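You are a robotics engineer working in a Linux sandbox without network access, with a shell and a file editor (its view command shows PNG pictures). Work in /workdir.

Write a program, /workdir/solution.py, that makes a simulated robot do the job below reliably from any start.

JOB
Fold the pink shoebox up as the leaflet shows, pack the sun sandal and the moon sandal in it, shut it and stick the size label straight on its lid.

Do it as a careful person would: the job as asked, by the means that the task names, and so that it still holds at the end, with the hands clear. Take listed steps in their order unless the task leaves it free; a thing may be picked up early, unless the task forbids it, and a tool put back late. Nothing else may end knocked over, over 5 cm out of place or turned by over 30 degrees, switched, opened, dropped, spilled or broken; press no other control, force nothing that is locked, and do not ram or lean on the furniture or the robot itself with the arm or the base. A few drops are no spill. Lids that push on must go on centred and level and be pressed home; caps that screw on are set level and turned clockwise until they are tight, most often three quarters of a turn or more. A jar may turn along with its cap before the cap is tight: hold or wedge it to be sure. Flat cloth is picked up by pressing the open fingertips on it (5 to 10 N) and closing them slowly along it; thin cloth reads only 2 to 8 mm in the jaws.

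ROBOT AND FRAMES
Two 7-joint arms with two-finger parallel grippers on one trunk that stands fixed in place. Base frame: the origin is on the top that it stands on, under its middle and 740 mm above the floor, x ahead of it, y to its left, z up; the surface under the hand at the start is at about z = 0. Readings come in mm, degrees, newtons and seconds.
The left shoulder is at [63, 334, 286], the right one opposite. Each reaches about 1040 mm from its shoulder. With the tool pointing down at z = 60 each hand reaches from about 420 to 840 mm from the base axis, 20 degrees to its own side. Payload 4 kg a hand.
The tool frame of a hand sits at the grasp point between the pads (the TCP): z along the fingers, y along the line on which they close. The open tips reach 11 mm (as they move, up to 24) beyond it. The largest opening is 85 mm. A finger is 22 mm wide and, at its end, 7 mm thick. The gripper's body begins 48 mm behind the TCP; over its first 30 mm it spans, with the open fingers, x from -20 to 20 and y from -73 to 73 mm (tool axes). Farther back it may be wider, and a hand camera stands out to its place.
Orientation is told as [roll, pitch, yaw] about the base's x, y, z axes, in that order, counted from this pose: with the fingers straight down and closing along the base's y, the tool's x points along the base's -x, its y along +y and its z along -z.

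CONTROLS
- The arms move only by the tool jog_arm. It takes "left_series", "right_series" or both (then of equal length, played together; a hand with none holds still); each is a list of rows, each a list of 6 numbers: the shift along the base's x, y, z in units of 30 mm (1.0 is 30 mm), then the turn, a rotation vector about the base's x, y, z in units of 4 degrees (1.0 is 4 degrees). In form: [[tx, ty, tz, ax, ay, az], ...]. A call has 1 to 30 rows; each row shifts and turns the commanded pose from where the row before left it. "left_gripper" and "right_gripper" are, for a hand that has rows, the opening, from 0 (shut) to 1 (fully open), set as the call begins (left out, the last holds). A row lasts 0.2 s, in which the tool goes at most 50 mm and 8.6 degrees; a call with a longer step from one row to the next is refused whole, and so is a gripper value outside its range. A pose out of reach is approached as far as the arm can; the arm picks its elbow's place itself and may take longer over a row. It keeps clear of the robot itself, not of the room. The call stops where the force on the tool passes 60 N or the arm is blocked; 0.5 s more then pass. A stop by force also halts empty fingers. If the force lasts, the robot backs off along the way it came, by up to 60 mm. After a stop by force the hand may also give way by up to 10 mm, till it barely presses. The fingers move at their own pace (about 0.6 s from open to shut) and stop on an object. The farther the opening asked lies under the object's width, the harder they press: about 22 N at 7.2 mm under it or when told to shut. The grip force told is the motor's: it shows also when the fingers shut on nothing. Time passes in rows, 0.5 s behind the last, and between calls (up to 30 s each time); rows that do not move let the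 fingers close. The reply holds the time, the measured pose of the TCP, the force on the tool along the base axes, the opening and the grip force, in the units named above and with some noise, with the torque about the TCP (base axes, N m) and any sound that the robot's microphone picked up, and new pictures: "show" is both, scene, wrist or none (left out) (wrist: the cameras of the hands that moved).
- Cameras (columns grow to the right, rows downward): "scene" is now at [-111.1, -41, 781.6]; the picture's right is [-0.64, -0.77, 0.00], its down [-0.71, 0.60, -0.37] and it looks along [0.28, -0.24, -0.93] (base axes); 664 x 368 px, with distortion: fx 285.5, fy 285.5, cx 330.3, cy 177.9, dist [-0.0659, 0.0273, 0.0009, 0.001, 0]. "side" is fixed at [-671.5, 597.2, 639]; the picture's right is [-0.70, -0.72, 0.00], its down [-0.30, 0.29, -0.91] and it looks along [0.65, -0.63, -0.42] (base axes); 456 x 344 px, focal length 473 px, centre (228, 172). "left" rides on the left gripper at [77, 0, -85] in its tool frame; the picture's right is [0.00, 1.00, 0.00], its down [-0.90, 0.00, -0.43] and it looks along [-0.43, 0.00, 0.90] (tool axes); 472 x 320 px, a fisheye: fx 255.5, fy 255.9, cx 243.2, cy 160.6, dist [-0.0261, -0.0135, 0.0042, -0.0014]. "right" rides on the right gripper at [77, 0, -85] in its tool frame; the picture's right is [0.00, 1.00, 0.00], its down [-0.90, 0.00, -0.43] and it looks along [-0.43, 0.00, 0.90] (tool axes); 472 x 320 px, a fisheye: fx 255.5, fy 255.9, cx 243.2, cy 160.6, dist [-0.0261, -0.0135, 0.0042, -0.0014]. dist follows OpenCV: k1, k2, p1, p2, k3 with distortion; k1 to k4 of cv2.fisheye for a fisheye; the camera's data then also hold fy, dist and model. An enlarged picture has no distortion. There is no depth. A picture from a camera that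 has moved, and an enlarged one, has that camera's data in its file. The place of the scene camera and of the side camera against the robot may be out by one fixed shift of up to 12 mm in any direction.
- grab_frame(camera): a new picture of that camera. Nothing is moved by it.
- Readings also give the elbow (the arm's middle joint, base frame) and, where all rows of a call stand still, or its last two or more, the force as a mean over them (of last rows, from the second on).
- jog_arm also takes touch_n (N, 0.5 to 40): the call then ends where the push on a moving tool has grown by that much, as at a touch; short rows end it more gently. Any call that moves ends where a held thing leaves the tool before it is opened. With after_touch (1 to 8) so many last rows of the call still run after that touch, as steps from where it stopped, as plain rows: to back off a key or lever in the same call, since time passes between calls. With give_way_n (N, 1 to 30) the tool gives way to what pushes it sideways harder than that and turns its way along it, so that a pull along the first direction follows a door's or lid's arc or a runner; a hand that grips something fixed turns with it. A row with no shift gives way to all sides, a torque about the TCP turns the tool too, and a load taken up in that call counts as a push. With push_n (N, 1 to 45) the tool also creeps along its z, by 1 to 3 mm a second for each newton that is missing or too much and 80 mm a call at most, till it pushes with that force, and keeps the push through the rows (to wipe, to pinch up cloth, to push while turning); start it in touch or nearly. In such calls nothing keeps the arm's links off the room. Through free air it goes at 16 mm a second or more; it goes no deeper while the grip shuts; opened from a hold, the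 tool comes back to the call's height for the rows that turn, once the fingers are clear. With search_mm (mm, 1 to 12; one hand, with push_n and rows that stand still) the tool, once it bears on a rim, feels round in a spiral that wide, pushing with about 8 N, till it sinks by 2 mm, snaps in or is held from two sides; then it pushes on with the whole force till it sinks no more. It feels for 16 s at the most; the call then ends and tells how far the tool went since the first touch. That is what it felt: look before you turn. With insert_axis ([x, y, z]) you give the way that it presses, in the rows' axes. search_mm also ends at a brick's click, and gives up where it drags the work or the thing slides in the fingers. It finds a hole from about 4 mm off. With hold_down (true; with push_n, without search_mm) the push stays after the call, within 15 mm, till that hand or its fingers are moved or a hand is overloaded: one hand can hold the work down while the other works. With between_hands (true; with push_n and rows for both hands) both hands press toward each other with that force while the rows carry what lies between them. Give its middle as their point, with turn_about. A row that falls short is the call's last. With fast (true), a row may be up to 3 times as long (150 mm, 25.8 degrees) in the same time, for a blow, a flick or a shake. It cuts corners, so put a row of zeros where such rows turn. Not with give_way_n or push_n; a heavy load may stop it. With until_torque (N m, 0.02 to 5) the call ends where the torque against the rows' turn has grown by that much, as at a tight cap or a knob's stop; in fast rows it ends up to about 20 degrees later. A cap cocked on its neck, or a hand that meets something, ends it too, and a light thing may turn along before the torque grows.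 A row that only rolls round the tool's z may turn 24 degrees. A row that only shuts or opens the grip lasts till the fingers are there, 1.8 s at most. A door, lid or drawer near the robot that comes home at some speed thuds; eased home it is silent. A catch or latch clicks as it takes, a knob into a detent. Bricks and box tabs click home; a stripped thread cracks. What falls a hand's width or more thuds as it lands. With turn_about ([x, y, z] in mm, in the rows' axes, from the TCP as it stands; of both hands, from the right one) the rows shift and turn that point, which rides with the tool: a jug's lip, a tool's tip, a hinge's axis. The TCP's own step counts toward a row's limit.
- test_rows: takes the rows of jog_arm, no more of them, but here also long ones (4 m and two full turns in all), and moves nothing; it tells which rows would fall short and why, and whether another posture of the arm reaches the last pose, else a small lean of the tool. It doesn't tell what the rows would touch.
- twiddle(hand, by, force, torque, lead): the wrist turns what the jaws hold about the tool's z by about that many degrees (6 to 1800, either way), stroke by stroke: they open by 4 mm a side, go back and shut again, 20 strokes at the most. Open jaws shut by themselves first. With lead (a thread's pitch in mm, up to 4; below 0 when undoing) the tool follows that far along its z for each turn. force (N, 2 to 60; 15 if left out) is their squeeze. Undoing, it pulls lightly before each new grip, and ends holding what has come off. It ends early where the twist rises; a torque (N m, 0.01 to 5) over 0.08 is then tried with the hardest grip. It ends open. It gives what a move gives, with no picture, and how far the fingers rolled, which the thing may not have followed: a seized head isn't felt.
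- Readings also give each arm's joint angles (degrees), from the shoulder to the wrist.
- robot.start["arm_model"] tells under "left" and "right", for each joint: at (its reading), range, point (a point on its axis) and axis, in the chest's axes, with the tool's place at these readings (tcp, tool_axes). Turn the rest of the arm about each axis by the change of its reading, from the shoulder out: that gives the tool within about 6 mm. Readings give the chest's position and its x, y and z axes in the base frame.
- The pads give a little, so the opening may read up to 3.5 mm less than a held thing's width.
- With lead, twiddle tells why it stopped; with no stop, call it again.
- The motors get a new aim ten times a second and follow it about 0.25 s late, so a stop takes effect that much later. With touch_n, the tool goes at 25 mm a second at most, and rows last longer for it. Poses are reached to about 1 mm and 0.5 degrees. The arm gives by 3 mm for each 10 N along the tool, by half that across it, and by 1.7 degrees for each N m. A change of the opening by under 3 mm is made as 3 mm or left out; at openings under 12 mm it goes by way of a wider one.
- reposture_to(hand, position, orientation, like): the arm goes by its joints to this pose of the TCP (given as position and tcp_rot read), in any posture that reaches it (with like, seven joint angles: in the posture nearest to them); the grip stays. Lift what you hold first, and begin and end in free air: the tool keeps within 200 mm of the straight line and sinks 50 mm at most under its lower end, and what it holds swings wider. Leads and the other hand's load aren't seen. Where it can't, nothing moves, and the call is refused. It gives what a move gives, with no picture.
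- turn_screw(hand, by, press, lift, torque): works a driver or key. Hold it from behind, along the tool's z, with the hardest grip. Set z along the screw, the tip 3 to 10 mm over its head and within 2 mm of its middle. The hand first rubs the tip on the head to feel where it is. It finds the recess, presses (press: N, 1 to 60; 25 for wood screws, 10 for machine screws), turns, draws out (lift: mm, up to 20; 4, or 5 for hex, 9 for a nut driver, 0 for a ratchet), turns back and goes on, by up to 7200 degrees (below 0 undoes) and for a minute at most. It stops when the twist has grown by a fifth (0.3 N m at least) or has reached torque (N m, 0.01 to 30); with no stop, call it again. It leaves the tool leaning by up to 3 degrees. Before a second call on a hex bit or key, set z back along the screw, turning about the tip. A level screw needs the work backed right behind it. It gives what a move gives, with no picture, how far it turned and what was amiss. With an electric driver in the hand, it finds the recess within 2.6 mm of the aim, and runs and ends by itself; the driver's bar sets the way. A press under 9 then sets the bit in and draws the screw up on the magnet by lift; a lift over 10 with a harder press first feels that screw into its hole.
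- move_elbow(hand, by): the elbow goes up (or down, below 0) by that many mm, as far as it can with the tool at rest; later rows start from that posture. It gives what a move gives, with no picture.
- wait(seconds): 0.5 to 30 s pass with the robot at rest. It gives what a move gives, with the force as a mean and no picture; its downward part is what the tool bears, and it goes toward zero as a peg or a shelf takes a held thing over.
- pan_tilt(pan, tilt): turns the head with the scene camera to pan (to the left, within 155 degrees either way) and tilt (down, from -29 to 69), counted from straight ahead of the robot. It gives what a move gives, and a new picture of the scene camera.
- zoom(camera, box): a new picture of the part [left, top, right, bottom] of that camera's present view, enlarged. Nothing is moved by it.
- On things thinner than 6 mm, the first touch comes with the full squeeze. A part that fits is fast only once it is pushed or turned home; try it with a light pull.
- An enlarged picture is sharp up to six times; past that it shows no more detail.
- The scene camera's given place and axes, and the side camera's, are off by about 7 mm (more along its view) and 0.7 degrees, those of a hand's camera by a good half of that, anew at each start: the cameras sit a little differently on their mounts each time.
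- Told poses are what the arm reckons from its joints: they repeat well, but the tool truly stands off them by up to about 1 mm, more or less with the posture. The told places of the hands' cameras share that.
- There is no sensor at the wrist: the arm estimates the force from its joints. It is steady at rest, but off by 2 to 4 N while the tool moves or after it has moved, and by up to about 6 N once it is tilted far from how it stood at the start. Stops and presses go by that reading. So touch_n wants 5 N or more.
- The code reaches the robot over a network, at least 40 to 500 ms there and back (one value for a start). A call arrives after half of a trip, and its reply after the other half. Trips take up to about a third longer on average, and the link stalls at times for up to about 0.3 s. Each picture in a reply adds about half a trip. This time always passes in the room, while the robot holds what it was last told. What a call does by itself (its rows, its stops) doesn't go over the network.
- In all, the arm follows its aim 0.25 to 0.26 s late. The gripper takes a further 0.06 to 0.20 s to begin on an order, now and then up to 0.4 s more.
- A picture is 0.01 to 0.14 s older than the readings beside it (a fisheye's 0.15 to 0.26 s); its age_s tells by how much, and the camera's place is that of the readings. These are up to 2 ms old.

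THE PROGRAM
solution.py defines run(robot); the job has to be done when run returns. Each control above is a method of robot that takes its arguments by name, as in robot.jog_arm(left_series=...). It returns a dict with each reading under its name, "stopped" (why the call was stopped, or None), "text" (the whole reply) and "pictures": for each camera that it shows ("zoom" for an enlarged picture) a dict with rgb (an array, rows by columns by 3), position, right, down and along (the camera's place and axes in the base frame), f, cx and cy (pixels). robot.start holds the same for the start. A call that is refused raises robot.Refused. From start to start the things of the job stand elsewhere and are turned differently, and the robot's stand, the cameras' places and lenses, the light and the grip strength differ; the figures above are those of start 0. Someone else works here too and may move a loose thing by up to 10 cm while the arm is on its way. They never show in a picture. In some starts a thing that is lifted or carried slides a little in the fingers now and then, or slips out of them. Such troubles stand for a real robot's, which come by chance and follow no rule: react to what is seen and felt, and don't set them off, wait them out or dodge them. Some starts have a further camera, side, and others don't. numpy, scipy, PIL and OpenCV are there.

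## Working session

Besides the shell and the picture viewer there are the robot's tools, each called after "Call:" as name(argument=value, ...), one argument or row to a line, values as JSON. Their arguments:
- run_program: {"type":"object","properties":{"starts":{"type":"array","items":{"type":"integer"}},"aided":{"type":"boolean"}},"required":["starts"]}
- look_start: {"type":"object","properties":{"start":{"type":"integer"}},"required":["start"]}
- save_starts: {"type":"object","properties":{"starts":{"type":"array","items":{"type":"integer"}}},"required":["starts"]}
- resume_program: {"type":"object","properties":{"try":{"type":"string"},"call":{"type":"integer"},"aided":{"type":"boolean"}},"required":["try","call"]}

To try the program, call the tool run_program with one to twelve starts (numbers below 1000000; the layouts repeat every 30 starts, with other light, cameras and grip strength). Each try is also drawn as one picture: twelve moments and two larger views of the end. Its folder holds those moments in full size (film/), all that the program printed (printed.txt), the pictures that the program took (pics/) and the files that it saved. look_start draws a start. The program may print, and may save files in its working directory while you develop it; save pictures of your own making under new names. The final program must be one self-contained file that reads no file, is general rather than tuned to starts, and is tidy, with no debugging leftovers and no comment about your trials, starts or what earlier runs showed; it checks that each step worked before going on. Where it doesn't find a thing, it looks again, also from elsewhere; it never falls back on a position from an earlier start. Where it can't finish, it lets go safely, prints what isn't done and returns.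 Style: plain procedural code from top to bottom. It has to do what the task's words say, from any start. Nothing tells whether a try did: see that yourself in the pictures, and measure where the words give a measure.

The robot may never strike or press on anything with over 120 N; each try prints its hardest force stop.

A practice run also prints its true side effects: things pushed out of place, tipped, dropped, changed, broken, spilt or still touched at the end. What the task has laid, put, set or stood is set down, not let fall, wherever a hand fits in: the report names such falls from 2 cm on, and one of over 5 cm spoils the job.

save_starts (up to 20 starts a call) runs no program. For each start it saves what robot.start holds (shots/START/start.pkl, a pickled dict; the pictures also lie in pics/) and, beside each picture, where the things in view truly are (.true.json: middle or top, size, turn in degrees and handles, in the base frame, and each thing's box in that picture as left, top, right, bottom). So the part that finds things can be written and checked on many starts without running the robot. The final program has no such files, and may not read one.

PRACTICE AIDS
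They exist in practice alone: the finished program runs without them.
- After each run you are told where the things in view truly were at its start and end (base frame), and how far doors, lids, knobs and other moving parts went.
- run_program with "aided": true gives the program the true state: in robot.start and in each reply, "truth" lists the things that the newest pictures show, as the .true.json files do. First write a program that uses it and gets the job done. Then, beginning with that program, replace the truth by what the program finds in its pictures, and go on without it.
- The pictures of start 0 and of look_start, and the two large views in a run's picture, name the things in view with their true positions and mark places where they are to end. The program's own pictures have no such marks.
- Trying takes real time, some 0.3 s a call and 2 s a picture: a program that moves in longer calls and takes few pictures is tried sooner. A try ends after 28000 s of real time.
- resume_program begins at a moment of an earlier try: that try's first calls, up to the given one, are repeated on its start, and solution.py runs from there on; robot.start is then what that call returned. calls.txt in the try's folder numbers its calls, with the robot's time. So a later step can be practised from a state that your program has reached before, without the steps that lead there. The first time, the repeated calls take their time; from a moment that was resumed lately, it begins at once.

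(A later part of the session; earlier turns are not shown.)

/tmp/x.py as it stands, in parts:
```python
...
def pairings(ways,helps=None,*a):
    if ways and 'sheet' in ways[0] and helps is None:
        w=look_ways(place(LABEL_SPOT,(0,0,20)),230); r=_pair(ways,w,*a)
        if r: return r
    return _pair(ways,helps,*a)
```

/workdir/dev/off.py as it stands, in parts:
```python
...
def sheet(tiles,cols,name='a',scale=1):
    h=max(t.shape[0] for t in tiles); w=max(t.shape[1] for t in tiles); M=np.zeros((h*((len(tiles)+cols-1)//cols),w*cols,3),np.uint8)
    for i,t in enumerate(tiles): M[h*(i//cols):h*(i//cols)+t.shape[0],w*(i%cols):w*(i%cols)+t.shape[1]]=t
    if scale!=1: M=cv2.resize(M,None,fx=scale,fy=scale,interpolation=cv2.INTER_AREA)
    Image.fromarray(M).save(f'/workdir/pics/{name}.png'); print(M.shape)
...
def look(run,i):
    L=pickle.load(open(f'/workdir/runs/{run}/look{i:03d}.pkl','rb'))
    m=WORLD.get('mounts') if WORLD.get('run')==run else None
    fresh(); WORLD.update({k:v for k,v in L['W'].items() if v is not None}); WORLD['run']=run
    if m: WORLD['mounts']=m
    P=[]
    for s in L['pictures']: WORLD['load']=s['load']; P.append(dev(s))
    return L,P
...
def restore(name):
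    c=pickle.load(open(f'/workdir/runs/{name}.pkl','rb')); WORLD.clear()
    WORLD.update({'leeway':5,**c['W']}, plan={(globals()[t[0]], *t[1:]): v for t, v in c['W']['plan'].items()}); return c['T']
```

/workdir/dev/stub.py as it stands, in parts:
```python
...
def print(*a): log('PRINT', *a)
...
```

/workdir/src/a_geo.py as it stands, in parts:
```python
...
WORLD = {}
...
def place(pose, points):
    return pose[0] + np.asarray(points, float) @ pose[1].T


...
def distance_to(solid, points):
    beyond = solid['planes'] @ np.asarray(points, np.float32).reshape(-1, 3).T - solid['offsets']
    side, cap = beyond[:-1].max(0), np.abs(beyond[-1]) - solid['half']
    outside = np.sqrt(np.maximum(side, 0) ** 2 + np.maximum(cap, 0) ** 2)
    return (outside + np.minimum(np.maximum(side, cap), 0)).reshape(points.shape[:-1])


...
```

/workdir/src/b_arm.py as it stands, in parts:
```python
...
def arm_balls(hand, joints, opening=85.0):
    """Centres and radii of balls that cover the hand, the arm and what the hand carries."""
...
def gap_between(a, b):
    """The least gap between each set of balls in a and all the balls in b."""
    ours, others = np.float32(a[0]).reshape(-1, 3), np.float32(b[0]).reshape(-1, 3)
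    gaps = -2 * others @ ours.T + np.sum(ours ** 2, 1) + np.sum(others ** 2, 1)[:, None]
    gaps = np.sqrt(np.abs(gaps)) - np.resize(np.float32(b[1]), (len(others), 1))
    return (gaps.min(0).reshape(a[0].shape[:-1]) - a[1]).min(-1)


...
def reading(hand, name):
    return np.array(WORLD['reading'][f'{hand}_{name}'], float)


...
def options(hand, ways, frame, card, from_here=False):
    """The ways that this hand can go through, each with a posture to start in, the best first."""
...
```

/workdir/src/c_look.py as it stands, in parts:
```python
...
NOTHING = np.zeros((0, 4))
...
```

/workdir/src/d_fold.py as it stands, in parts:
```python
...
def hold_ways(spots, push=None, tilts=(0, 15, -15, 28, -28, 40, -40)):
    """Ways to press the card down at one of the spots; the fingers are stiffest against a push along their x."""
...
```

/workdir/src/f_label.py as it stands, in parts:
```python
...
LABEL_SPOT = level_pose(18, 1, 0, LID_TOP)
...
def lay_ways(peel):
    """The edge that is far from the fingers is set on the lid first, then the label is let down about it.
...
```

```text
truly, at the start (base frame, mm): pink shoebox middle [344.0, 413.0, 1.0], turned 122.0 degrees; sun sandal middle [191.0, 250.0, 16.0], turned 178.0 degrees; pink shoebox inside top [341.0, 411.0, 2.0], turned 122.0 degrees; moon sandal middle [247.0, 136.0, 14.0], turned -94.0 degrees; size label middle [176.0, 833.0, 75.0], turned 75.0 degrees; pink shoebox front wall middle [423.0, 462.0, 1.0], turned to 0.0 degrees (shut 90.0, open 0.0); pink shoebox right front ear middle [363.0, 557.0, 1.0], turned to -0.0 degrees (shut 90.0, open 0.0); pink shoebox left front ear middle [482.0, 366.0, 1.0], turned to -0.0 degrees (shut 90.0, open 0.0); orange t-shirt middle [195.0, -154.0, 26.0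], its own corners (two of the hem, then the upper outer ends) [[177.0, -146.0, 1.0], [211.0, -205.0, 1.0], [233.0, -241.0, 5.0], [129.0, -81.0, 1.0]], the middle of its top edge [195.0, -269.0, 1.0], 24% lying open; pink shoebox right outer wall middle [279.0, 517.0, 1.0], turned to -0.0 degrees (shut 90.0, open 0.0); pink shoebox left outer wall middle [409.0, 309.0, 1.0], turned to 0.0 degrees (shut 90.0, open 0.0); pink shoebox right wall top middle [260.0, 547.0, 1.0], turned to -0.0 degrees (shut 90.0, open 0.0); pink shoebox left inner wall middle [447.0, 248.0, 1.0], turned to 0.0 degrees (shut 90.0, open 0.0); pink shoebox back wall middle [264.0, 363.0, 1.0], turned to -0.0 degrees (shut 90.0, open 0.0); pink shoebox left lid wing middle [241.0, 223.0, 1.0], turned to 0.0 degrees (shut 90.0, open 0.0); pink shoebox left wall top middle [428.0, 278.0, 1.0], turned to 0.0 degrees (shut 90.0, open 0.0)
truly, at the end (base frame, mm): pink shoebox middle [420.0, 134.0, 1.0], turned 92.0 degrees; sun sandal middle [386.0, 133.0, 16.0], turned -178.0 degrees; pink shoebox inside top [416.0, 134.0, 2.0], turned 92.0 degrees; moon sandal middle [444.0, 127.0, 16.0], turned -179.0 degrees; size label middle [418.0, 151.0, 68.0], turned 91.0 degrees; pink shoebox left wall top middle [423.0, 48.0, 69.0], turned to 90.7 degrees (shut 90.0, open 0.0); pink shoebox right wall top middle [416.0, 220.0, 69.0], turned to 93.5 degrees (shut 90.0, open 0.0); pink shoebox left lid wing middle [423.0, 56.0, 41.0], turned to 95.1 degrees (shut 90.0, open 0.0); pink shoebox left outer wall middle [423.0, 45.0, 35.0], turned to 89.6 degrees (shut 90.0, open 0.0); pink shoebox left inner wall middle [423.0, 50.0, 36.0], turned to 88.7 degrees (shut 90.0, open 0.0); pink shoebox lid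 middle [420.0, 134.0, 67.0], turned to 90.9 degrees (shut 90.0, open 0.0); pink shoebox left back ear middle [390.0, 46.0, 33.0], turned to 89.6 degrees (shut 90.0, open 0.0); pink shoebox left front ear middle [456.0, 49.0, 34.0], turned to 89.5 degrees (shut 90.0, open 0.0); pink shoebox right front ear middle [450.0, 221.0, 34.0], turned to 89.5 degrees (shut 90.0, open 0.0); pink shoebox right lid wing middle [417.0, 211.0, 41.0], turned to 96.0 degrees (shut 90.0, open 0.0); pink shoebox right outer wall middle [416.0, 222.0, 35.0], turned to 89.6 degrees (shut 90.0, open 0.0)
truly, parts that move: pink shoebox front wall turns from 90 (shut) to 0 (open) degrees: 0 at the start, 0 to 161.4 on the way, 89.2 at the end; pink shoebox right front ear turns from 90 (shut) to 0 (open) degrees: -0 at the start, -71.4 to 148.2 on the way, 89.5 at the end; pink shoebox left front ear turns from 90 (shut) to 0 (open) degrees: -0 at the start, -71.4 to 147.6 on the way, 89.5 at the end; pink shoebox right outer wall turns from 90 (shut) to 0 (open) degrees: -0 at the start, -0.1 to 90.5 on the way, 89.6 at the end; pink shoebox left outer wall turns from 90 (shut) to 0 (open) degrees: 0 at the start, 0 to 90.5 on the way, 89.6 at the end; pink shoebox right wall top turns from 90 (shut) to 0 (open) degrees: -0 at the start, -0.3 to 95.6 on the way, 93.5 at the end; pink shoebox left inner wall turns from 90 (shut) to 0 (open) degrees: 0 at the start, 0 to 139.5 on the way, 88.7 at the end; pink shoebox back wall turns from 90 (shut) to 0 (open) degrees: -0 at the start, -0.1 to 140.9 on the way, 91.1 at the end

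start 30: the program ran to its end; ended at 1521 s after 646 calls; force stops 0; side effects: none; picture: runs/080_start30/film.png
truly, at the start (base frame, mm): pink shoebox middle [16.0, -159.0, 1.0], turned -90.0 degrees; sun sandal middle [286.0, 121.0, 14.0], turned 87.0 degrees; pink shoebox inside top [20.0, -159.0, 2.0], turned -90.0 degrees; moon sandal middle [219.0, 12.0, 14.0], turned 88.0 degrees; size label middle [193.0, -541.0, 75.0], turned -59.0 degrees; leaflet middle [510.0, -146.0, 133.0], turned -90.0 degrees; label feeder middle [224.0, -522.0, 38.0], turned -59.0 degrees; pink shoebox tuck flap middle [293.0, -159.0, 1.0], turned to -0.0 degrees (shut 90.0, open 0.0); sample box lid middle [353.0, -825.0, 16.0], turned 0.0 degrees; pink shoebox right lid wing middle [204.0, -265.0, 1.0], turned to 0.0 degrees (shut 90.0, open 0.0); pink shoebox left lid wing middle [204.0, -53.0, 1.0], turned to 0.0 degrees (shut 90.0, open 0.0); heel tip carton middle [558.0, -850.0, 12.0], turned -180.0 degrees
truly, at the end (base frame, mm): pink shoebox middle [261.0, -104.0, 1.0], turned -150.0 degrees; sun sandal middle [281.0, -132.0, 16.0], turned -59.0 degrees; pink shoebox inside top [263.0, -108.0, 2.0], turned -150.0 degrees; moon sandal middle [252.0, -79.0, 16.0], turned -62.0 degrees; size label middle [245.0, -115.0, 68.0], turned -149.0 degrees; pink shoebox right wall top middle [186.0, -148.0, 69.0], turned to 90.0 degrees (shut 90.0, open 0.0); pink shoebox lid middle [261.0, -105.0, 67.0], turned to 91.3 degrees (shut 90.0, open 0.0); pink shoebox right lid wing middle [194.0, -144.0, 41.0], turned to 96.4 degrees (shut 90.0, open 0.0); pink shoebox right inner wall middle [189.0, -147.0, 36.0], turned to 89.4 degrees (shut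 90.0, open 0.0); pink shoebox right outer wall middle [184.0, -149.0, 35.0], turned to 89.6 degrees (shut 90.0, open 0.0); pink shoebox back wall middle [291.0, -156.0, 35.0], turned to 90.7 degrees (shut 90.0, open 0.0); pink shoebox left wall top middle [335.0, -61.0, 69.0], turned to 93.0 degrees (shut 90.0, open 0.0); pink shoebox right front ear middle [170.0, -119.0, 34.0], turned to 89.5 degrees (shut 90.0, open 0.0); pink shoebox front wall middle [230.0, -52.0, 35.0], turned to 89.5 degrees (shut 90.0, open 0.0); pink shoebox tuck flap middle [231.0, -54.0, 34.0], turned to 88.3 degrees (shut 90.0, open 0.0); pink shoebox left front ear middle [318.0, -32.0, 34.0], turned to 89.5 degrees (shut 90.0, open 0.0)
truly, parts that move: pink shoebox tuck flap turns from 90 (shut) to 0 (open) degrees: -0 at the start, -0 to 142.8 on the way, 88.3 at the end; pink shoebox right lid wing turns from 90 (shut) to 0 (open) degrees: 0 at the start, -1.3 to 164.2 on the way, 96.4 at the end; pink shoebox left lid wing turns from 90 (shut) to 0 (open) degrees: 0 at the start, -1.5 to 164 on the way, 96.1 at the end; pink shoebox back wall turns from 90 (shut) to 0 (open) degrees: -0 at the start, -0.1 to 139.4 on the way, 90.7 at the end; pink shoebox lid turns from 90 (shut) to 0 (open) degrees: -0 at the start, -88.8 to 91.5 on the way, 91.3 at the end; pink shoebox right back ear turns from 90 (shut) to 0 (open) degrees: 0 at the start, -3.9 to 148.4 on the way, 89.6 at the end; pink shoebox left back ear turns from 90 (shut) to 0 (open) degrees: 0 at the start, -3.7 to 148.3 on the way, 89.6 at the end; pink shoebox right outer wall turns from 90 (shut) to 0 (open) degrees: -0 at the start, -0.1 to 90.5 on the way, 89.6 at the end

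start 44: the program ran to its end; ended at 1583 s after 693 calls; force stops 0; side effects: none; picture: runs/080_start44/film.png
truly, at the start (base frame, mm): pink shoebox middle [23.0, -167.0, 1.0], turned -79.0 degrees; sun sandal middle [179.0, 212.0, 14.0], turned -102.0 degrees; pink shoebox inside top [27.0, -166.0, 2.0], turned -79.0 degrees; moon sandal middle [263.0, 18.0, 15.0], turned -1.0 degrees; size label middle [243.0, -504.0, 75.0], turned -115.0 degrees; leaflet middle [494.0, -195.0, 133.0], turned -80.0 degrees; label feeder middle [276.0, -519.0, 38.0], turned -115.0 degrees; sample box lid middle [353.0, -825.0, 16.0], turned 0.0 degrees; pink shoebox tuck flap middle [294.0, -113.0, 1.0], turned to -0.0 degrees (shut 90.0, open 0.0); heel tip carton middle [558.0, -850.0, 12.0], turned -180.0 degrees; pink shoebox lid middle [206.0, -131.0, 1.0], turned to -0.0 degrees (shut 90.0, open 0.0); pink shoebox left lid wing middle [187.0, -27.0, 1.0], turned to 0.0 degrees (shut 90.0, open 0.0); pink shoebox right lid wing middle [228.0, -234.0, 1.0], turned to 0.0 degrees (shut 90.0, open 0.0)
truly, at the end (base frame, mm): pink shoebox middle [278.0, 73.0, 1.0], turned -176.0 degrees; pink shoebox inside top [279.0, 69.0, 2.0], turned -176.0 degrees; moon sandal middle [275.0, 97.0, 16.0], turned 93.0 degrees; size label middle [260.0, 73.0, 68.0], turned -178.0 degrees; pink shoebox right wall top middle [192.0, 67.0, 69.0], turned to 93.6 degrees (shut 90.0, open 0.0); pink shoebox lid middle [278.0, 73.0, 67.0], turned to 90.9 degrees (shut 90.0, open 0.0); pink shoebox back wall middle [282.0, 13.0, 35.0], turned to 91.1 degrees (shut 90.0, open 0.0); pink shoebox right lid wing middle [201.0, 68.0, 41.0], turned to 95.9 degrees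 (shut 90.0, open 0.0); pink shoebox left wall top middle [364.0, 78.0, 69.0], turned to 94.4 degrees (shut 90.0, open 0.0); pink shoebox right back ear middle [195.0, 35.0, 33.0], turned to 89.6 degrees (shut 90.0, open 0.0); pink shoebox right inner wall middle [195.0, 67.0, 35.0], turned to 85.8 degrees (shut 90.0, open 0.0); pink shoebox right outer wall middle [190.0, 67.0, 35.0], turned to 89.6 degrees (shut 90.0, open 0.0); pink shoebox right front ear middle [190.0, 101.0, 34.0], turned to 89.5 degrees (shut 90.0, open 0.0); pink shoebox left lid wing middle [356.0, 78.0, 41.0], turned to 95.5 degrees (shut 90.0, open 0.0); pink shoebox left back ear middle [366.0, 46.0, 33.0], turned to 89.6 degrees (shut 90.0, open 0.0); pink shoebox left inner wall middle [362.0, 78.0, 35.0], turned to 85.0 degrees (shut 90.0, open 0.0)
truly, parts that move: pink shoebox tuck flap turns from 90 (shut) to 0 (open) degrees: -0 at the start, -0 to 143.8 on the way, 88.8 at the end; pink shoebox lid turns from 90 (shut) to 0 (open) degrees: -0 at the start, -89.7 to 91.5 on the way, 90.9 at the end; pink shoebox left lid wing turns from 90 (shut) to 0 (open) degrees: 0 at the start, -1 to 162.9 on the way, 95.5 at the end; pink shoebox right lid wing turns from 90 (shut) to 0 (open) degrees: 0 at the start, -1.5 to 163.8 on the way, 95.9 at the end; pink shoebox back wall turns from 90 (shut) to 0 (open) degrees: 0 at the start, -0.1 to 141.4 on the way, 91.1 at the end; pink shoebox right back ear turns from 90 (shut) to 0 (open) degrees: -0 at the start, -6.7 to 148.3 on the way, 89.6 at the end; pink shoebox left back ear turns from 90 (shut) to 0 (open) degrees: 0 at the start, -6.7 to 148.2 on the way, 89.6 at the end; pink shoebox right outer wall turns from 90 (shut) to 0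 (open) degrees: -0 at the start, -0.1 to 90.5 on the way, 89.6 at the end

start 112: the program ran to its end; ended at 1509 s after 774 calls; force stops 0; side effects: none; picture: runs/080_start112/film.png
truly, at the start (base frame, mm): pink shoebox middle [62.0, 167.0, 1.0], turned -99.0 degrees; sun sandal middle [251.0, 448.0, 14.0], turned -160.0 degrees; pink shoebox inside top [66.0, 166.0, 2.0], turned -99.0 degrees; moon sandal middle [253.0, 266.0, 16.0], turned -112.0 degrees; size label middle [248.0, -202.0, 75.0], turned -89.0 degrees; leaflet middle [508.0, 163.0, 133.0], turned -89.0 degrees; pink shoebox tuck flap middle [336.0, 125.0, 1.0], turned to 0.0 degrees (shut 90.0, open 0.0); pink shoebox right lid wing middle [232.0, 34.0, 1.0], turned to 0.0 degrees (shut 90.0, open 0.0); label feeder middle [285.0, -201.0, 38.0], turned -89.0 degrees; pink shoebox lid middle [247.0, 139.0, 1.0], turned to 0.0 degrees (shut 90.0, open 0.0); orange t-shirt middle [205.0, 754.0, 26.0], its own corners (two of the hem, then the upper outer ends) [[223.0, 746.0, 1.0], [189.0, 805.0, 1.0], [167.0, 841.0, 5.0], [271.0, 681.0, 1.0]], the middle of its top edge [205.0, 869.0, 1.0], 24% lying open; pink shoebox right back ear middle [137.0, 42.0, 1.0], turned to 0.0 degrees (shut 90.0, open 0.0); pink shoebox left lid wing middle [264.0, 243.0, 1.0], turned to -0.0 degrees (shut 90.0, open 0.0); pink shoebox back wall middle [155.0, 153.0, 1.0], turned to -0.0 degrees (shut 90.0, open 0.0)
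truly, at the end (base frame, mm): pink shoebox middle [248.0, 132.0, 1.0], turned 89.0 degrees; sun sandal middle [214.0, 135.0, 16.0], turned -1.0 degrees; pink shoebox inside top [244.0, 132.0, 2.0], turned 89.0 degrees; moon sandal middle [273.0, 133.0, 16.0], turned 175.0 degrees; size label middle [247.0, 152.0, 68.0], turned 89.0 degrees; leaflet middle [511.0, 162.0, 133.0], turned -89.0 degrees; pink shoebox left wall top middle [247.0, 46.0, 69.0], turned to 87.4 degrees (shut 90.0, open 0.0); pink shoebox left front ear middle [281.0, 46.0, 34.0], turned to 89.5 degrees (shut 90.0, open 0.0); pink shoebox left lid wing middle [248.0, 55.0, 41.0], turned to 95.9 degrees (shut 90.0, open 0.0); pink shoebox left outer wall middle [247.0, 44.0, 35.0], turned to 89.6 degrees (shut 90.0, open 0.0); pink shoebox left inner wall middle [247.0, 49.0, 36.0], turned to 92.0 degrees (shut 90.0, open 0.0); pink shoebox lid middle [248.0, 132.0, 67.0], turned to 90.9 degrees (shut 90.0, open 0.0); pink shoebox front wall middle [309.0, 131.0, 35.0], turned to 89.3 degrees (shut 90.0, open 0.0); pink shoebox tuck flap middle [307.0, 131.0, 34.0], turned to 88.7 degrees (shut 90.0, open 0.0); label feeder middle [285.0, -201.0, 38.0], turned -89.0 degrees; pink shoebox left back ear middle [215.0, 46.0, 33.0], turned to 89.6 degrees (shut 90.0, open 0.0)
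truly, parts that move: pink shoebox tuck flap turns from 90 (shut) to 0 (open) degrees: 0 at the start, 0 to 142.2 on the way, 88.7 at the end; pink shoebox right lid wing turns from 90 (shut) to 0 (open) degrees: 0 at the start, -1.6 to 162.5 on the way, 94.8 at the end; pink shoebox lid turns from 90 (shut) to 0 (open) degrees: 0 at the start, -88.8 to 91 on the way, 90.9 at the end; pink shoebox right back ear turns from 90 (shut) to 0 (open) degrees: 0 at the start, -1.2 to 147.6 on the way, 89.6 at the end; pink shoebox left lid wing turns from 90 (shut) to 0 (open) degrees: -0 at the start, -1.5 to 164.7 on the way, 95.9 at the end; pink shoebox back wall turns from 90 (shut) to 0 (open) degrees: -0 at the start, -0.1 to 135.4 on the way, 91.1 at the end; pink shoebox left back ear turns from 90 (shut) to 0 (open) degrees: -0 at the start, -3.4 to 147.9 on the way, 89.6 at the end; pink shoebox right outer wall turns from 90 (shut) to 0 (open) degrees: -0 at the start, -0.1 to 90.4 on the way, 89.6 at the end
```

```bash
cd /workdir; cp solution.py dev/sol_080.py
./lg.py 080_start99 | cut -c1-420; for s in 73 37 55 58 47 59 63 50 30 44 112; do echo "-- $s"; ./lg.py 080_start$s | grep -E "PRINT|force on|REJECT|blocked|draw_back|Trace" | cut -c1-260; grep DONE runs/080_start$s/log.txt; done
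```

```text
080_start99 sh[320,480] si[148,672] su[115,97] mo[284,158]
front_wall#30 F[299,301,-6] <r22/65> mo[284,158]<r22/49> mo[361,-126]<l7/58>D <l34/18>D <l3/58>D <r21/25>D <l4/58>D <l14/38>D <l4/58> |fell short left [20,7,-7] [20,45,12,115,21,14,-87] r+=-5 i+=-16 L22err[1.5,0.6,-0.0]i++16 D <l6/58> L23err[1.3,0.4,0.1]i++16 r+=1 i+=-12 L24err[0.2,1.1,-0.3]i++12 D <r5/55 l14/35> L25err[-0.2,0.0,-0.2]i++12 front=95 fe+=-36 fe-=-36 
tuck_lift#163 <l2/55 r16/33> L27err[0.8,2.8,-0.1] tuck=80 
back_wall#181 <l3/34 r35/13> L29err[0.2,0.2,-0.2]i++12 back=67 lid=-48 tuck=42 L30err[0.3,0.7,0.2]i++12 
earfr1#203 F[305,59,41] <r47/18> su[113,93] STOP#213:left thud<r53/27> find32sun? su[246,70]<r8/65> su[250,64]<r17/32> su[382,-244]<l7/97> i+=-9 S <l9/37 r8/49> front=87 fe+=84 L39err[-0.2,0.6,0.4]i++10 
earba1#269 <l18/29 r3/53> lid=-51 be+=84 
earfr-1#289 <r3/37 l15/32> L42err[-0.4,0.9,0.0]i++10 r+=4 fe-=84 
earba-1#309 <r7/30 l10/35> be-=85 
side_crease1#328 <l2/51 r27/18> front=77 back=49 fe+=92 be+=89 o+=83 r+=-1 i+=-62 L47err[-1.2,-0.8,-0.2]o+-28 r+-15 i++103 
side_roll1#356 <l24/23 r11/36> |REJECT0.15_48 [295,62,39] tilt29 back=62 o+=76 i+=-59 | err [ 5.7 -5.1 3. ] back-13 o+-21 r+-16 i++100 |REJECT0.09_49 [295,62,38] tilt29 | err [ 5.7 -5.1 3.4] back-13 o+-21 r+-16 i++100 |REJECT0.08_50 [295,62,38] tilt29 | err [ 5.7 -5.1 3.4] back-13 o+-21 r+-16 i++101 |PRINT Trying again: the box cannot be made out. su[384,-246] mo[361,-126] si[148,672] |REJECT0.13_54 [295,62,38] tilt2
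side_roll1#391 <l8/35 r26/30> tilt29 L57err[2.6,-0.1,1.2]front+19 back-22 lid-10 o+-23 r+-17 i++30 STOP#428:left back=69 r+=-56 i+=-84 be-=80 L58err[-0.7,1.7,-0.1]r++152 i++166 
side_roll1#434 <l21/22 r9/35> L59err[-0.2,2.3,-0.0]r++152 i++166 L60err[-0.6,0.9,0.0]o+-11 r++143 i++177 
side_roll1#477 <l25/22 r3/35> L61err[-0.5,1.2,0.4]o+-11 r++142 i++177 be-=83 L62err[-0.9,1.0,0.1]be++14 o+-11 r++143 i++176 
side_roll1#519 <l18/29 r3/36> L63err[-0.7,1.4,0.2]be++14 o+-11 r++143 i++176 L64err[-1.2,1.4,-0.7]o+-11 r++142 i++170 
side_roll1#560 |all last): |File "solution.py",line 2646,in run |else: _run(robot) |~~~~^^^^^^^ |File "solution.py",line 2502,in run |work() |~~~~^^ |File "solution.py",line 2466,in work |jobs[0][do](jobs[0][task],jobs[0][ways] and settle_box(jobs[0][task],jobs)) |~~~~~~~~~~^^^^^^^^^^^^^^^^^^^^^^^ |File "solution.py",line 2608,in settle_box |if k > MOST or nm(task) in UNTIL: raise KeyboardInterrupt(dev stop) |^^^^^^^

-- 73
label#600 <r12/58 l-12/162> |sheet75 ([-1.,-1., 0.]),-0.5) (true,[ 0.2,-1. ,-2.5]),-36.0,48,-38)<r11/59> |label_holder ([-7. ,26. ,68.6]),150,15,0) STOP#620: the force on the tool passed |draw_back right |draw_back left
DONE t1506 real2645 cpu158
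-- 37
front_wall#34 F[332,144,-8] <l20/65> su[204,156]<l22/53> su[383,624]<l19/64> mo[231,27]<l31/49> mo[-8,643]<r6/43> L12err[2.8,-0.1,0.1] D <r31/17> L13err[3.1,-1.0,0.1] |REJECT0.33_14 [287,208,-98] | err [ 61. -70.1 48.1]D <r5/42>D <r11/42>D <l26/29>D <r21/28>D 
DONE t1750 real3247 cpu237
-- 55
DONE t1218 real2267 cpu145
-- 58
DONE t1355 real2445 cpu140
-- 47
DONE t1340 real2541 cpu154
-- 59
DONE t1238 real2385 cpu136
-- 63
DONE t1365 real2563 cpu140
-- 50
DONE t1226 real2281 cpu112
-- 30
DONE t1521 real2781 cpu132
-- 44
DONE t1582 real2752 cpu142
-- 112
DONE t1509 real2838 cpu155
```

```bash
cd /workdir && grep -n -B3 -A3 "force on" runs/080_start73/log.txt | cut -c1-200; sed -n 614,622p runs/080_start73/calls.txt | cut -c1-200; echo; ./lg.py 080_start37 | sed -n 2,3p; grep -n -B3 -A3 "force on" runs/080_start37/log.txt | cut -c1-200; echo; grep -A4 "== side_crease1" runs/080_start99/log.txt | cut -c1-220; sed -n 330,356p runs/080_start99/calls.txt | cut -c1-150; grep -A3 "== front_wall #47" runs/079_start38/log.txt | tail -1;  grep -B3 -A3 "force on" runs/079_start38/log.txt | cut -c1-200
```

```text
121-   find54 moon sandal [142,181,48] ('true', '[139,183,14,48,0]') ('inbox', '[-472,193,14]')
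122-  ready 6 [('r', 33, 60, (180, 0, 0, 0)), ('l', 0, 0, None)]
123-   look55 [374,-268,-40]   | err [1.9 0.3 0.1] tuck-24 r+-4 i++5
124:   STOP #468 stopped in row 17 (right hand): the force on the tool changed by as much as was asked; the commanded pose now 
125-== wing1 #470 t1099 real1857 cpu120
126-   plan_spots [[203,-287,-59],[343,-375,-28]]
127-  ready 12 [('r', 25, 71, 1), ('l', 0, 0, None)]
--
166-   sheet75 (array([-1., -1.,  0.]), -0.5) ('true', array([ 0.2, -1. , -2.5]), -36.0, 48, -38)
167-  ready 6 [('r', 11, 59, ((1, -1, 0, 42), 35)), ('l', 4, 0, None)]
168-   label_holder (array([-7. , 26. , 68.6]), 150, 15, 0)
169:   STOP #620 stopped in row 11 (left hand): the force on the tool passed its limit at 60 N (the readings are from after the
170-   draw_back right
171-   draw_back left
172-   look76 [365,-337,-40]   | err [0.9 0.4 0.1] 
614 1411.4 s jog_arm
615 1413.5 s jog_arm
616 1415.0 s jog_arm
617 1417.1 s jog_arm
618 1418.4 s wait
619 1420.0 s jog_arm
620 1422.9 s jog_arm
621 1423.9 s jog_arm
622 1426.8 s jog_arm

front_wall#34 F[332,144,-8] <l20/65> su[204,156]<l22/53> su[383,624]<l19/64> mo[231,27]<l31/49> mo[-8,643]<r6/43> L12err[2.8,-0.1,0.1] D <r31/17> L13err[3.1,-1.0,0.1] |REJECT0.33_14 [287,208,-98] | err [ 61. -70.1 48.1]D <r5/42>D <r11/42>D <l26/29>D <r21/28>D <l41/11>D <r4/35>D <l29/17>D <r17/32>D <r6/55 l7/38> STOP#211: the force on the tool passed |draw_back right |draw_back left front=11 
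front_wall#218 F[324,138,-11] <l6/58>D <r5/55 l14/34> front=96 fe+=-41 fe-=-41 
71-   drag_box (True, '[332,144,-8]')
72-  ready 39 [('r', 6, 55, (1, 0)), ('l', 7, 38, ((0, 35), 270, -40, 0))]
73-   look32 [324,125,-14]   | err [-0.4 -0.9  0.1] 
74:   STOP #211 stopped in row 11 (left hand): the force on the tool passed its limit at 60 N (the readings are from after the
75-   draw_back right
76-   draw_back left
77-   look33 [326,133,-16]  front=11 | err [-0.5 -1.4  0.1] 
--
167-   find72 moon sandal [-8,645,88] ('true', '[-7,636,14,-89,0]') ('inbox', '[170,431,14]')
168-  ready 6 [('l', 44, 59, (180, 15, 0, 0)), ('r', 0, 0, None)]
169-   look73 [399,413,82]   | err [-1.9  0.1  0.2] r+-4 i++5
170:   STOP #574 stopped in row 17 (left hand): the force on the tool changed by as much as was asked; the commanded pose now l
171-== wing1 #576 t1257 real2557 cpu146
172-  ready 17 [('l', 18, 40, (1, 15, 38)), ('r', 21, 45, (45, 1, 15, 15))]
173-   look74 [393,413,82]   | err [ 0.4 -0.2  0.3] r+-4 i++5

== side_crease1 #328 t631 real1120 cpu80
  ready 31 [('l', 2, 51, (1, 0)), ('r', 27, 18, ((-38, 0), 0, -15, 0))]
   look46 [303,63,42]   | err [-0.5 -0.9 -0. ] r+-4 i++7
   look47 [303,63,42]  front=77 back=49 fe+=92 be+=89 o+=83 r+=-1 i+=-62 | err [-1.2 -0.8 -0.2] o+-28 r+-15 i++103
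== side_roll1 #356 t680 real1231 cpu84
330 639.6 s reposture_to
331 639.6 s grab_frame
332 639.8 s grab_frame
333 639.9 s zoom
334 641.9 s jog_arm
335 644.1 s jog_arm
336 645.9 s jog_arm
337 647.6 s jog_arm
338 648.4 s jog_arm
339 649.2 s jog_arm
340 650.0 s jog_arm
341 655.8 s jog_arm
342 657.9 s wait
343 660.8 s jog_arm
344 662.8 s jog_arm
345 664.6 s jog_arm
346 665.4 s jog_arm
347 666.2 s jog_arm
348 666.9 s jog_arm
349 670.9 s jog_arm
350 673.5 s wait
351 676.5 s jog_arm
352 678.1 s jog_arm
353 679.7 s jog_arm
354 679.8 s grab_frame
355 679.9 s grab_frame
356 680.1 s zoom
   find7 sun sandal [71,-157,26] ('true', '[72,-157,14,209,0]') ('inbox', '[-275,42,14]')
   drag_box (True, '[292,-393,-5]')
  ready 15 [('r', 15, 49, (1, 12)), ('l', 8, 38, ((0, 35), 270, -40, 0))]
   look19 [252,-391,-12]   | err [ 0.7 -0.7 -0.1] 
   STOP #158 stopped in row 26 (right hand): the force on the tool passed its limit at 60 N (the readings are from after th
   draw_back right
   draw_back left
   look20 [262,-396,-9]  front=64 | err [-0.2 -0.4 -0. ] 
--
   find52 moon sandal [366,123,116] ('true', '[366,121,14,114,0]') ('inbox', '[-452,144,14]')
  ready 6 [('l', 51, 59, (180, 15)), ('r', 0, 0, None)]
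   look53 [312,-351,-79]   | err [0.1 0.5 0.2] 
   STOP #480 stopped in row 17 (left hand): the force on the tool changed by as much as was asked; the commanded pose now l
== wing1 #482 t1012 real1426 cpu131
  ready 6 [('r', 7, 40, (1, 15, 38)), ('l', 10, 43, (45, -1, 30, 0))]
   look54 [319,-350,-78]   | err [ 0.1  0.8 -0.3] 
```

```bash
cd /workdir; grep -B6 -A4 "fell short left \[20" runs/080_start99/log.txt | cut -c1-220; cat > /tmp/s.py <<'EOF'
exec(open('dev/off.py').read())
tiles=[]
for i in (21,22):
    L,P=look('080_start99',i)
    box=L['true'][0]
    for pad in ((195,25),(195,-25),(125,25)):
        print(i,pad,place(box,(*pad,0)),distance_to(WORLD['table'],place(box,(*pad,0))))
    tiles+=[p['rgb'][:340,:472] for p in P]
sheet(tiles,3)
EOF
python3 /tmp/s.py
```

```text
   look19 [312,243,18]   | err [ 0.9  0.9 -0. ] 
   look20 [357,339,7]   | err [ 0.5  0.9 -0.1] 
   drag_box (True, '[299,301,-6]')
   slide_box (False, '[[357,340,7],[299,301,-6]]')
  ready 7 [('l', 4, 58, (array([195. ,  25. ,   1.6]), 1, -15, 0)), ('r', 0, 0, None)]
   look21 [357,339,7]   | err [ 2.4  0.3 -0.1] 
   fell short left [20,7,-7] [20,45,12,115,21,14,-87]
   look22 [344,311,0]  r+=-5 i+=-16 | err [ 1.5  0.6 -0. ] r++5 i++16
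   drag_box (True, '[299,301,-6]')
   slide_box (False, '[[346,312,0],[299,301,-6]]')
  ready 10 [('l', 6, 58, (array([125. ,  25. ,   1.6]), 1, 0, 0)), ('r', 0, 0, None)]
21 (195, 25) [547.6 387.3   0. ] 35.30075
21 (195, -25) [553.6 337.6   0. ] 41.862335
21 (125, 25) [478.1 378.9   0. ] -34.093872
22 (195, 25) [539. 336.   0.] 27.289948
22 (195, -25) [539. 286.   0.] 27.839386
22 (125, 25) [469. 336.   0.] -42.70581
(680, 1416, 3)
```

View /workdir/pics/a.png

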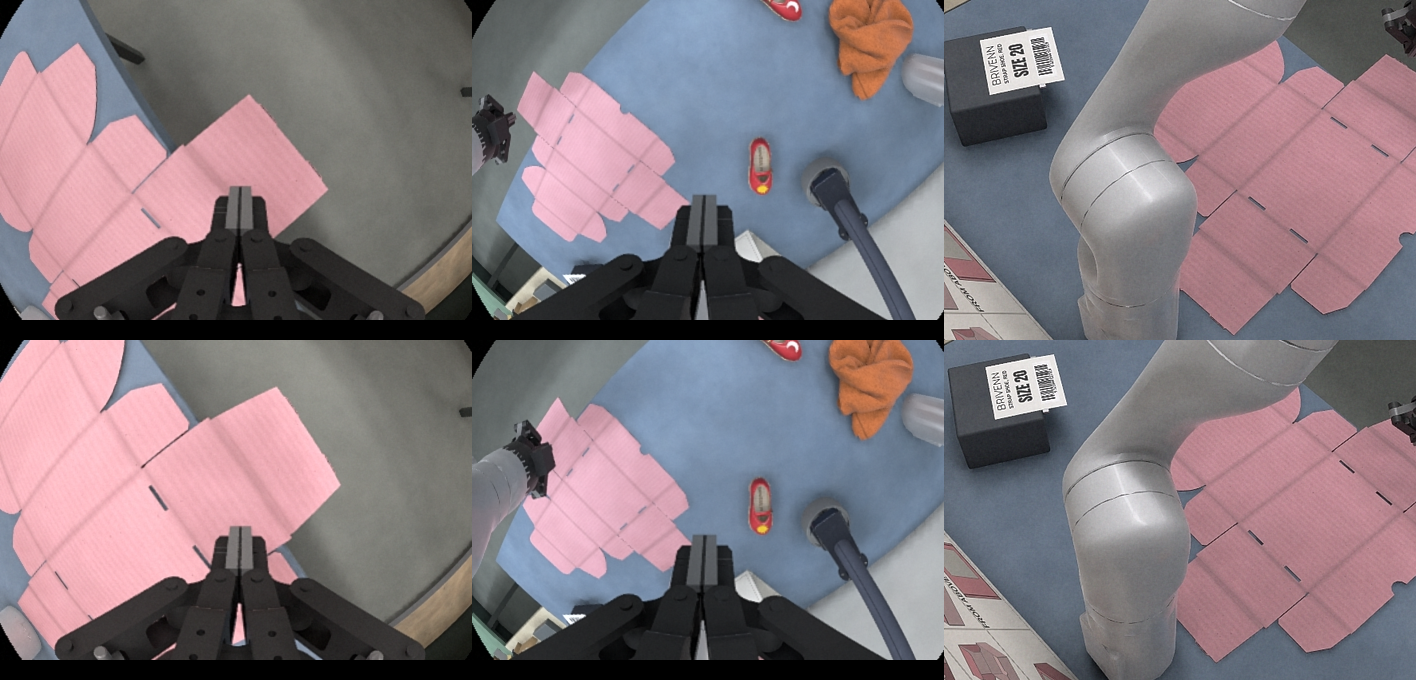

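```bash
cd /workdir && grep -h "label_holder" runs/079*/log.txt runs/080*/log.txt | cut -c1-70; ls runs/080_start73 | grep "^at" | tr '\n' ' '; cat > /tmp/s.py <<'EOF'
exec(open('dev/off.py').read())
L,P=look('080_start73',75); R=P[0]['reading']; box=WORLD['box']
restore('080_start73/at600'); WORLD['reading']=R; WORLD['box']=box
lay=pairings(lay_ways(WORLD['peel']),None,box,[])[0][1]; print(lay['tag'],lay['joints'],lay['last'],reading('right','joint angles'))
WORLD['load']['right']=NOTHING
side=1
holds = hold_ways([place(LABEL_SPOT, (-side * x, y, 0)) for x, y in ((25, 25), (0, 30), (30, 0))])
busy = arm_balls(lay['hand'], np.linspace(lay['joints'], lay['last'], 3), 20)
for h in [w for w in options('left',holds,box,[]) if w['tag'][1:]==(150,15,0) and w['tag'][0][0]<0][:3]:
    print(h['tag'],gap_between(h['balls'],busy).min(), gap_between((lay['balls'][0][:,:33],lay['balls'][1][:33]),h['balls']))
EOF
python3 /tmp/s.py
```

```text
   label_holder (array([-7. , 26. , 68.6]), 180, 15, 0)
   label_holder (array([43. , 26. , 68.6]), 150, 28, 0)
   label_holder None
   label_holder (array([43. , 26. , 68.6]), 270, 0, 0)
   label_holder (array([43. , 26. , 68.6]), 270, -15, 15)
   label_holder (array([-7. , 26. , 68.6]), 0, 0, 0)
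   label_holder (array([43. , 26. , 68.6]), 300, 0, 0)
   label_holder (array([43. , 26. , 68.6]), 300, -15, 0)
   label_holder (array([43. , 26. , 68.6]), 300, -28, 0)
   label_holder (array([-7. , 26. , 68.6]), 180, 15, 0)
   label_holder (array([-7. , 26. , 68.6]), 180, 15, 0)
   label_holder (array([43. , 26. , 68.6]), 300, -15, 0)
   label_holder (array([43. , 26. , 68.6]), 300, 0, 0)
   label_holder (array([-7. , 26. , 68.6]), 150, 15, 0)
at149.pkl at187.pkl at209.pkl at230.pkl at264.pkl at283.pkl at302.pkl at326.pkl at350.pkl at37.pkl at387.pkl at415.pkl at436.pkl at451.pkl at470.pkl at499.pkl at528.pkl at544.pkl at557.pkl at578.pkl at591.pkl at600.pkl at627.pkl ((1, -1, 0, 42), 35) [-59.5  27.5  -0.  133.7 -60.   62.9  64.2] [-34.4  11.8  12.7 127.8 -35.   50.5  34.3] [-60.3  27.8  -0.5 133.3 -59.5  63.   63.9]
(array([-7. , 26. , 68.6]), 150, 15, 0) 6.012645721435547 [ 3.9 10.6 14.  20.2 23.9 27.9 37.8 48.2 49.2 41.4 33.8 26.4 19.5 13.   7.5  3.   6.2  1.6  3.8 10.8 15.3 21.3 30.5]
(array([-7. , 26. , 68.6]), 150, 15, 0) 6.013019561767578 [ 3.9 10.6 14.  20.2 23.9 27.9 37.8 48.2 49.2 41.4 33.8 26.4 19.5 13.   7.5  3.   6.2  1.6  3.8 10.8 15.3 21.3 30.5]
(array([-7. , 26. , 68.6]), 150, 15, 0) 6.012275695800781 [ 3.9 10.6 14.  20.2 23.9 27.9 37.8 48.2 49.2 41.4 33.8 26.4 19.5 13.   7.5  3.   6.2  1.6  3.8 10.8 15.3 21.3 30.5]
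```

```bash
cd /workdir && grep -B2 -A3 "held thing" runs/079*/log.txt runs/080*/log.txt | cut -c6-210 | sed 's/log.txt//' | head -70
```

```text
079_start38/-  ready 6 [('l', 6, 65, (0, 0)), ('r', 1, 0, None)]
079_start38/-   find9 moon sandal [296,-61,116] ('true', '[296,-62,14,112,0]') ('inbox', '[-177,264,14]')
079_start38/:   STOP #79 stopped in row 5 (left hand): the held thing left the tool; the commanded pose is now the measured one
079_start38/-  ready 6 [('l', 14, 52, (0, 0)), ('r', 1, 0, None)]
079_start38/-   find10 moon sandal [302,-57,118] ('true', '[302,-58,14,115,0]') ('inbox', '[-175,271,14]')
079_start38/-  ready 6 [('l', 6, 65, (0, 0)), ('r', 1, 0, None)]

080_start112/-  ready 12 [('l', 15, 26, (-1, 0, 42, 1)), ('r', 17, 30, (1, 15))]
080_start112/-   look59 [244,97,61]   | err [-1.   1.7 -0.4] r++5
080_start112/:   STOP #459 stopped in row 3 (left hand): the held thing left the tool; the commanded pose is now the measured one
080_start112/-      heard: click, click
080_start112/-   look60 [242,100,63]  back=90 fe+=90 be+=90 o+=90 r+=91 i+=88 | err [-1.1  2.2 -0.5] front+4
080_start112/-== side_crease-1 #472 t921 real1704 cpu102

080_start30/-  ready 10 [('l', 38, 17, (1, 0, 42, -1)), ('r', 4, 55, ((86, 0, 69.7), 180, -15, 0))]
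080_start30/-   look45 [248,166,-133]   | err [-1.4  0.2 -0.3] 
080_start30/:   STOP #391 stopped in row 4 (left hand): the held thing left the tool; the commanded pose is now the measured one
080_start30/-      heard: click, click
080_start30/-   look46 [249,169,-133]  front=89 fe-=90 be-=90 o-=90 r-=94 i-=86 | err [-1.  -0.1 -0.3] i-+4
080_start30/-== packsu #406 t984 real1780 cpu95

080_start37/-  ready 10 [('l', 21, 33, (-1, -12, 42, 1)), ('r', 6, 40, (1, 0))]
080_start37/-   look54 [308,106,49]   | err [-1.2 -0.   0.4] 
080_start37/:   STOP #420 stopped in row 3 (left hand): the held thing left the tool; the commanded pose is now the measured one
080_start37/:   STOP #425 stopped in row 3 (left hand): the held thing left the tool; the commanded pose is now the measured one
080_start37/-      heard: click, click
080_start37/-   look55 [306,111,52]  back=89 fe+=90 be+=90 o+=90 r+=95 i+=85 | err [-1.3  0.3  0.1] r+-5 i++5
080_start37/-== side_crease-1 #440 t952 real1959 cpu104

080_start44/-  ready 60 [('r', 12, 34, (-1, 0, 42, 1)), ('l', 16, 45, (1, 15))]
080_start44/-   look43 [377,292,-117]   | err [-0.4 -1.1 -0.3] fe-+9
080_start44/:   STOP #355 stopped in row 1 (right hand): the held thing left the tool; the commanded pose is now the measured one
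080_start44/-   fell short right [-1,-2,-28] [59,68,-43,62,68,85,46]
080_start44/-   fell short right [0,-2,-28] [60,68,-41,62,66,84,46]
080_start44/-      heard: click, click

080_start44/-  ready 12 [('l', 30, 14, (1, 0, 42, -1)), ('r', 9, 72, ((86, 0, 69.7), 180, -15, 0))]
080_start44/-   look47 [379,290,-115]   | err [-0.1 -0.1 -0.7] r+-4 i++5 fe-+10 r-+5
080_start44/:   STOP #415 stopped in row 3 (left hand): the held thing left the tool; the commanded pose is now the measured one
080_start44/-      heard: click, click
080_start44/-   look48 [380,292,-116]  lid=-56 fe-=90 be-=90 o-=90 r-=95 i-=84 | err [-0.5 -0.2 -0.5] r+-4 i++5 r--5 i-+6
080_start44/-== packsu #430 t998 real1777 cpu96

080_start50/-  ready 1 [('l', 24, 27, (-1, -12, 42, -1)), ('r', 11, 45, (1, 30))]
080_start50/-   look41 [363,360,60]   | err [-2.1 -0.4 -0.1] r++5
080_start50/:   STOP #326 stopped in row 3 (left hand): the held thing left the tool; the commanded pose is now the measured one
080_start50/-      heard: click, click
080_start50/-   look42 [362,360,61]  back=90 fe+=90 be+=90 o+=90 r+=94 i+=85 | err [-1.4  0.6  0.3] lid-5 r+-4 i++5
080_start50/-== side_crease-1 #335 t713 real1258 cpu76

080_start50/-  ready 12 [('r', 12, 34, (-1, 0, 42, 1)), ('l', 3, 72, ((86, 0, 69.7), 180, -15, 0))]
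080_start50/-   look45 [367,369,61]  be-=86 | err [-0.  -0.4  0.2] i++5 r-+6
080_start50/:   STOP #373 stopped in row 3 (right hand): the held thing left the tool; the commanded pose is now the measured one
080_start50/-      heard: click, click
080_start50/-   fell short right [-3,-2,-29] [37,84,-77,45,48,76,75]
080_start50/-   look46 [368,370,61]  fe-=90 be-=90 o-=90 r-=91 i-=88 | err [-1.6  0.1  0.2] i++5

080_start55/-  ready 24 [('r', 20, 30, (-1, 0, 42, -1)), ('l', 3, 40, (1, 0))]
080_start55/-   look43 [305,-319,-76]   | err [ 0.2 -0.   0.2] fe++9 r++4
080_start55/:   STOP #362 stopped in row 4 (right hand): the held thing left the tool; the commanded pose is now the measured one
080_start55/-      heard: click, click
080_start55/-   look44 [307,-320,-74]  back=90 lid=-55 fe+=90 be+=90 o+=90 r+=95 i+=84 | err [-0.5 -0.1  0.3] front+4 r+-5 i++6
080_start55/-== side_crease-1 #371 t739 real1306 cpu104

080_start55/-  ready 8 [('l', 27, 16, (1, 0, 42, -1)), ('r', 3, 67, ((86, 0, 69.7), 180, -15, 0))]
080_start55/-   look49 [357,-379,-53]   | err [-0.   0.6  0.3] r+-5 i++6
080_start55/:   STOP #421 stopped in row 3 (left hand): the held thing left the tool; the commanded pose is now the measured one
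080_start55/-      heard: click, click
080_start55/-   fell short left [-2,2,-29] [38,79,-66,52,38,64,67]
080_start55/-   look50 [358,-379,-53]  fe-=90 be-=90 o-=90 r-=91 i-=88 | err [-1.2 -0.2  0.4] r+-5 i++6
```

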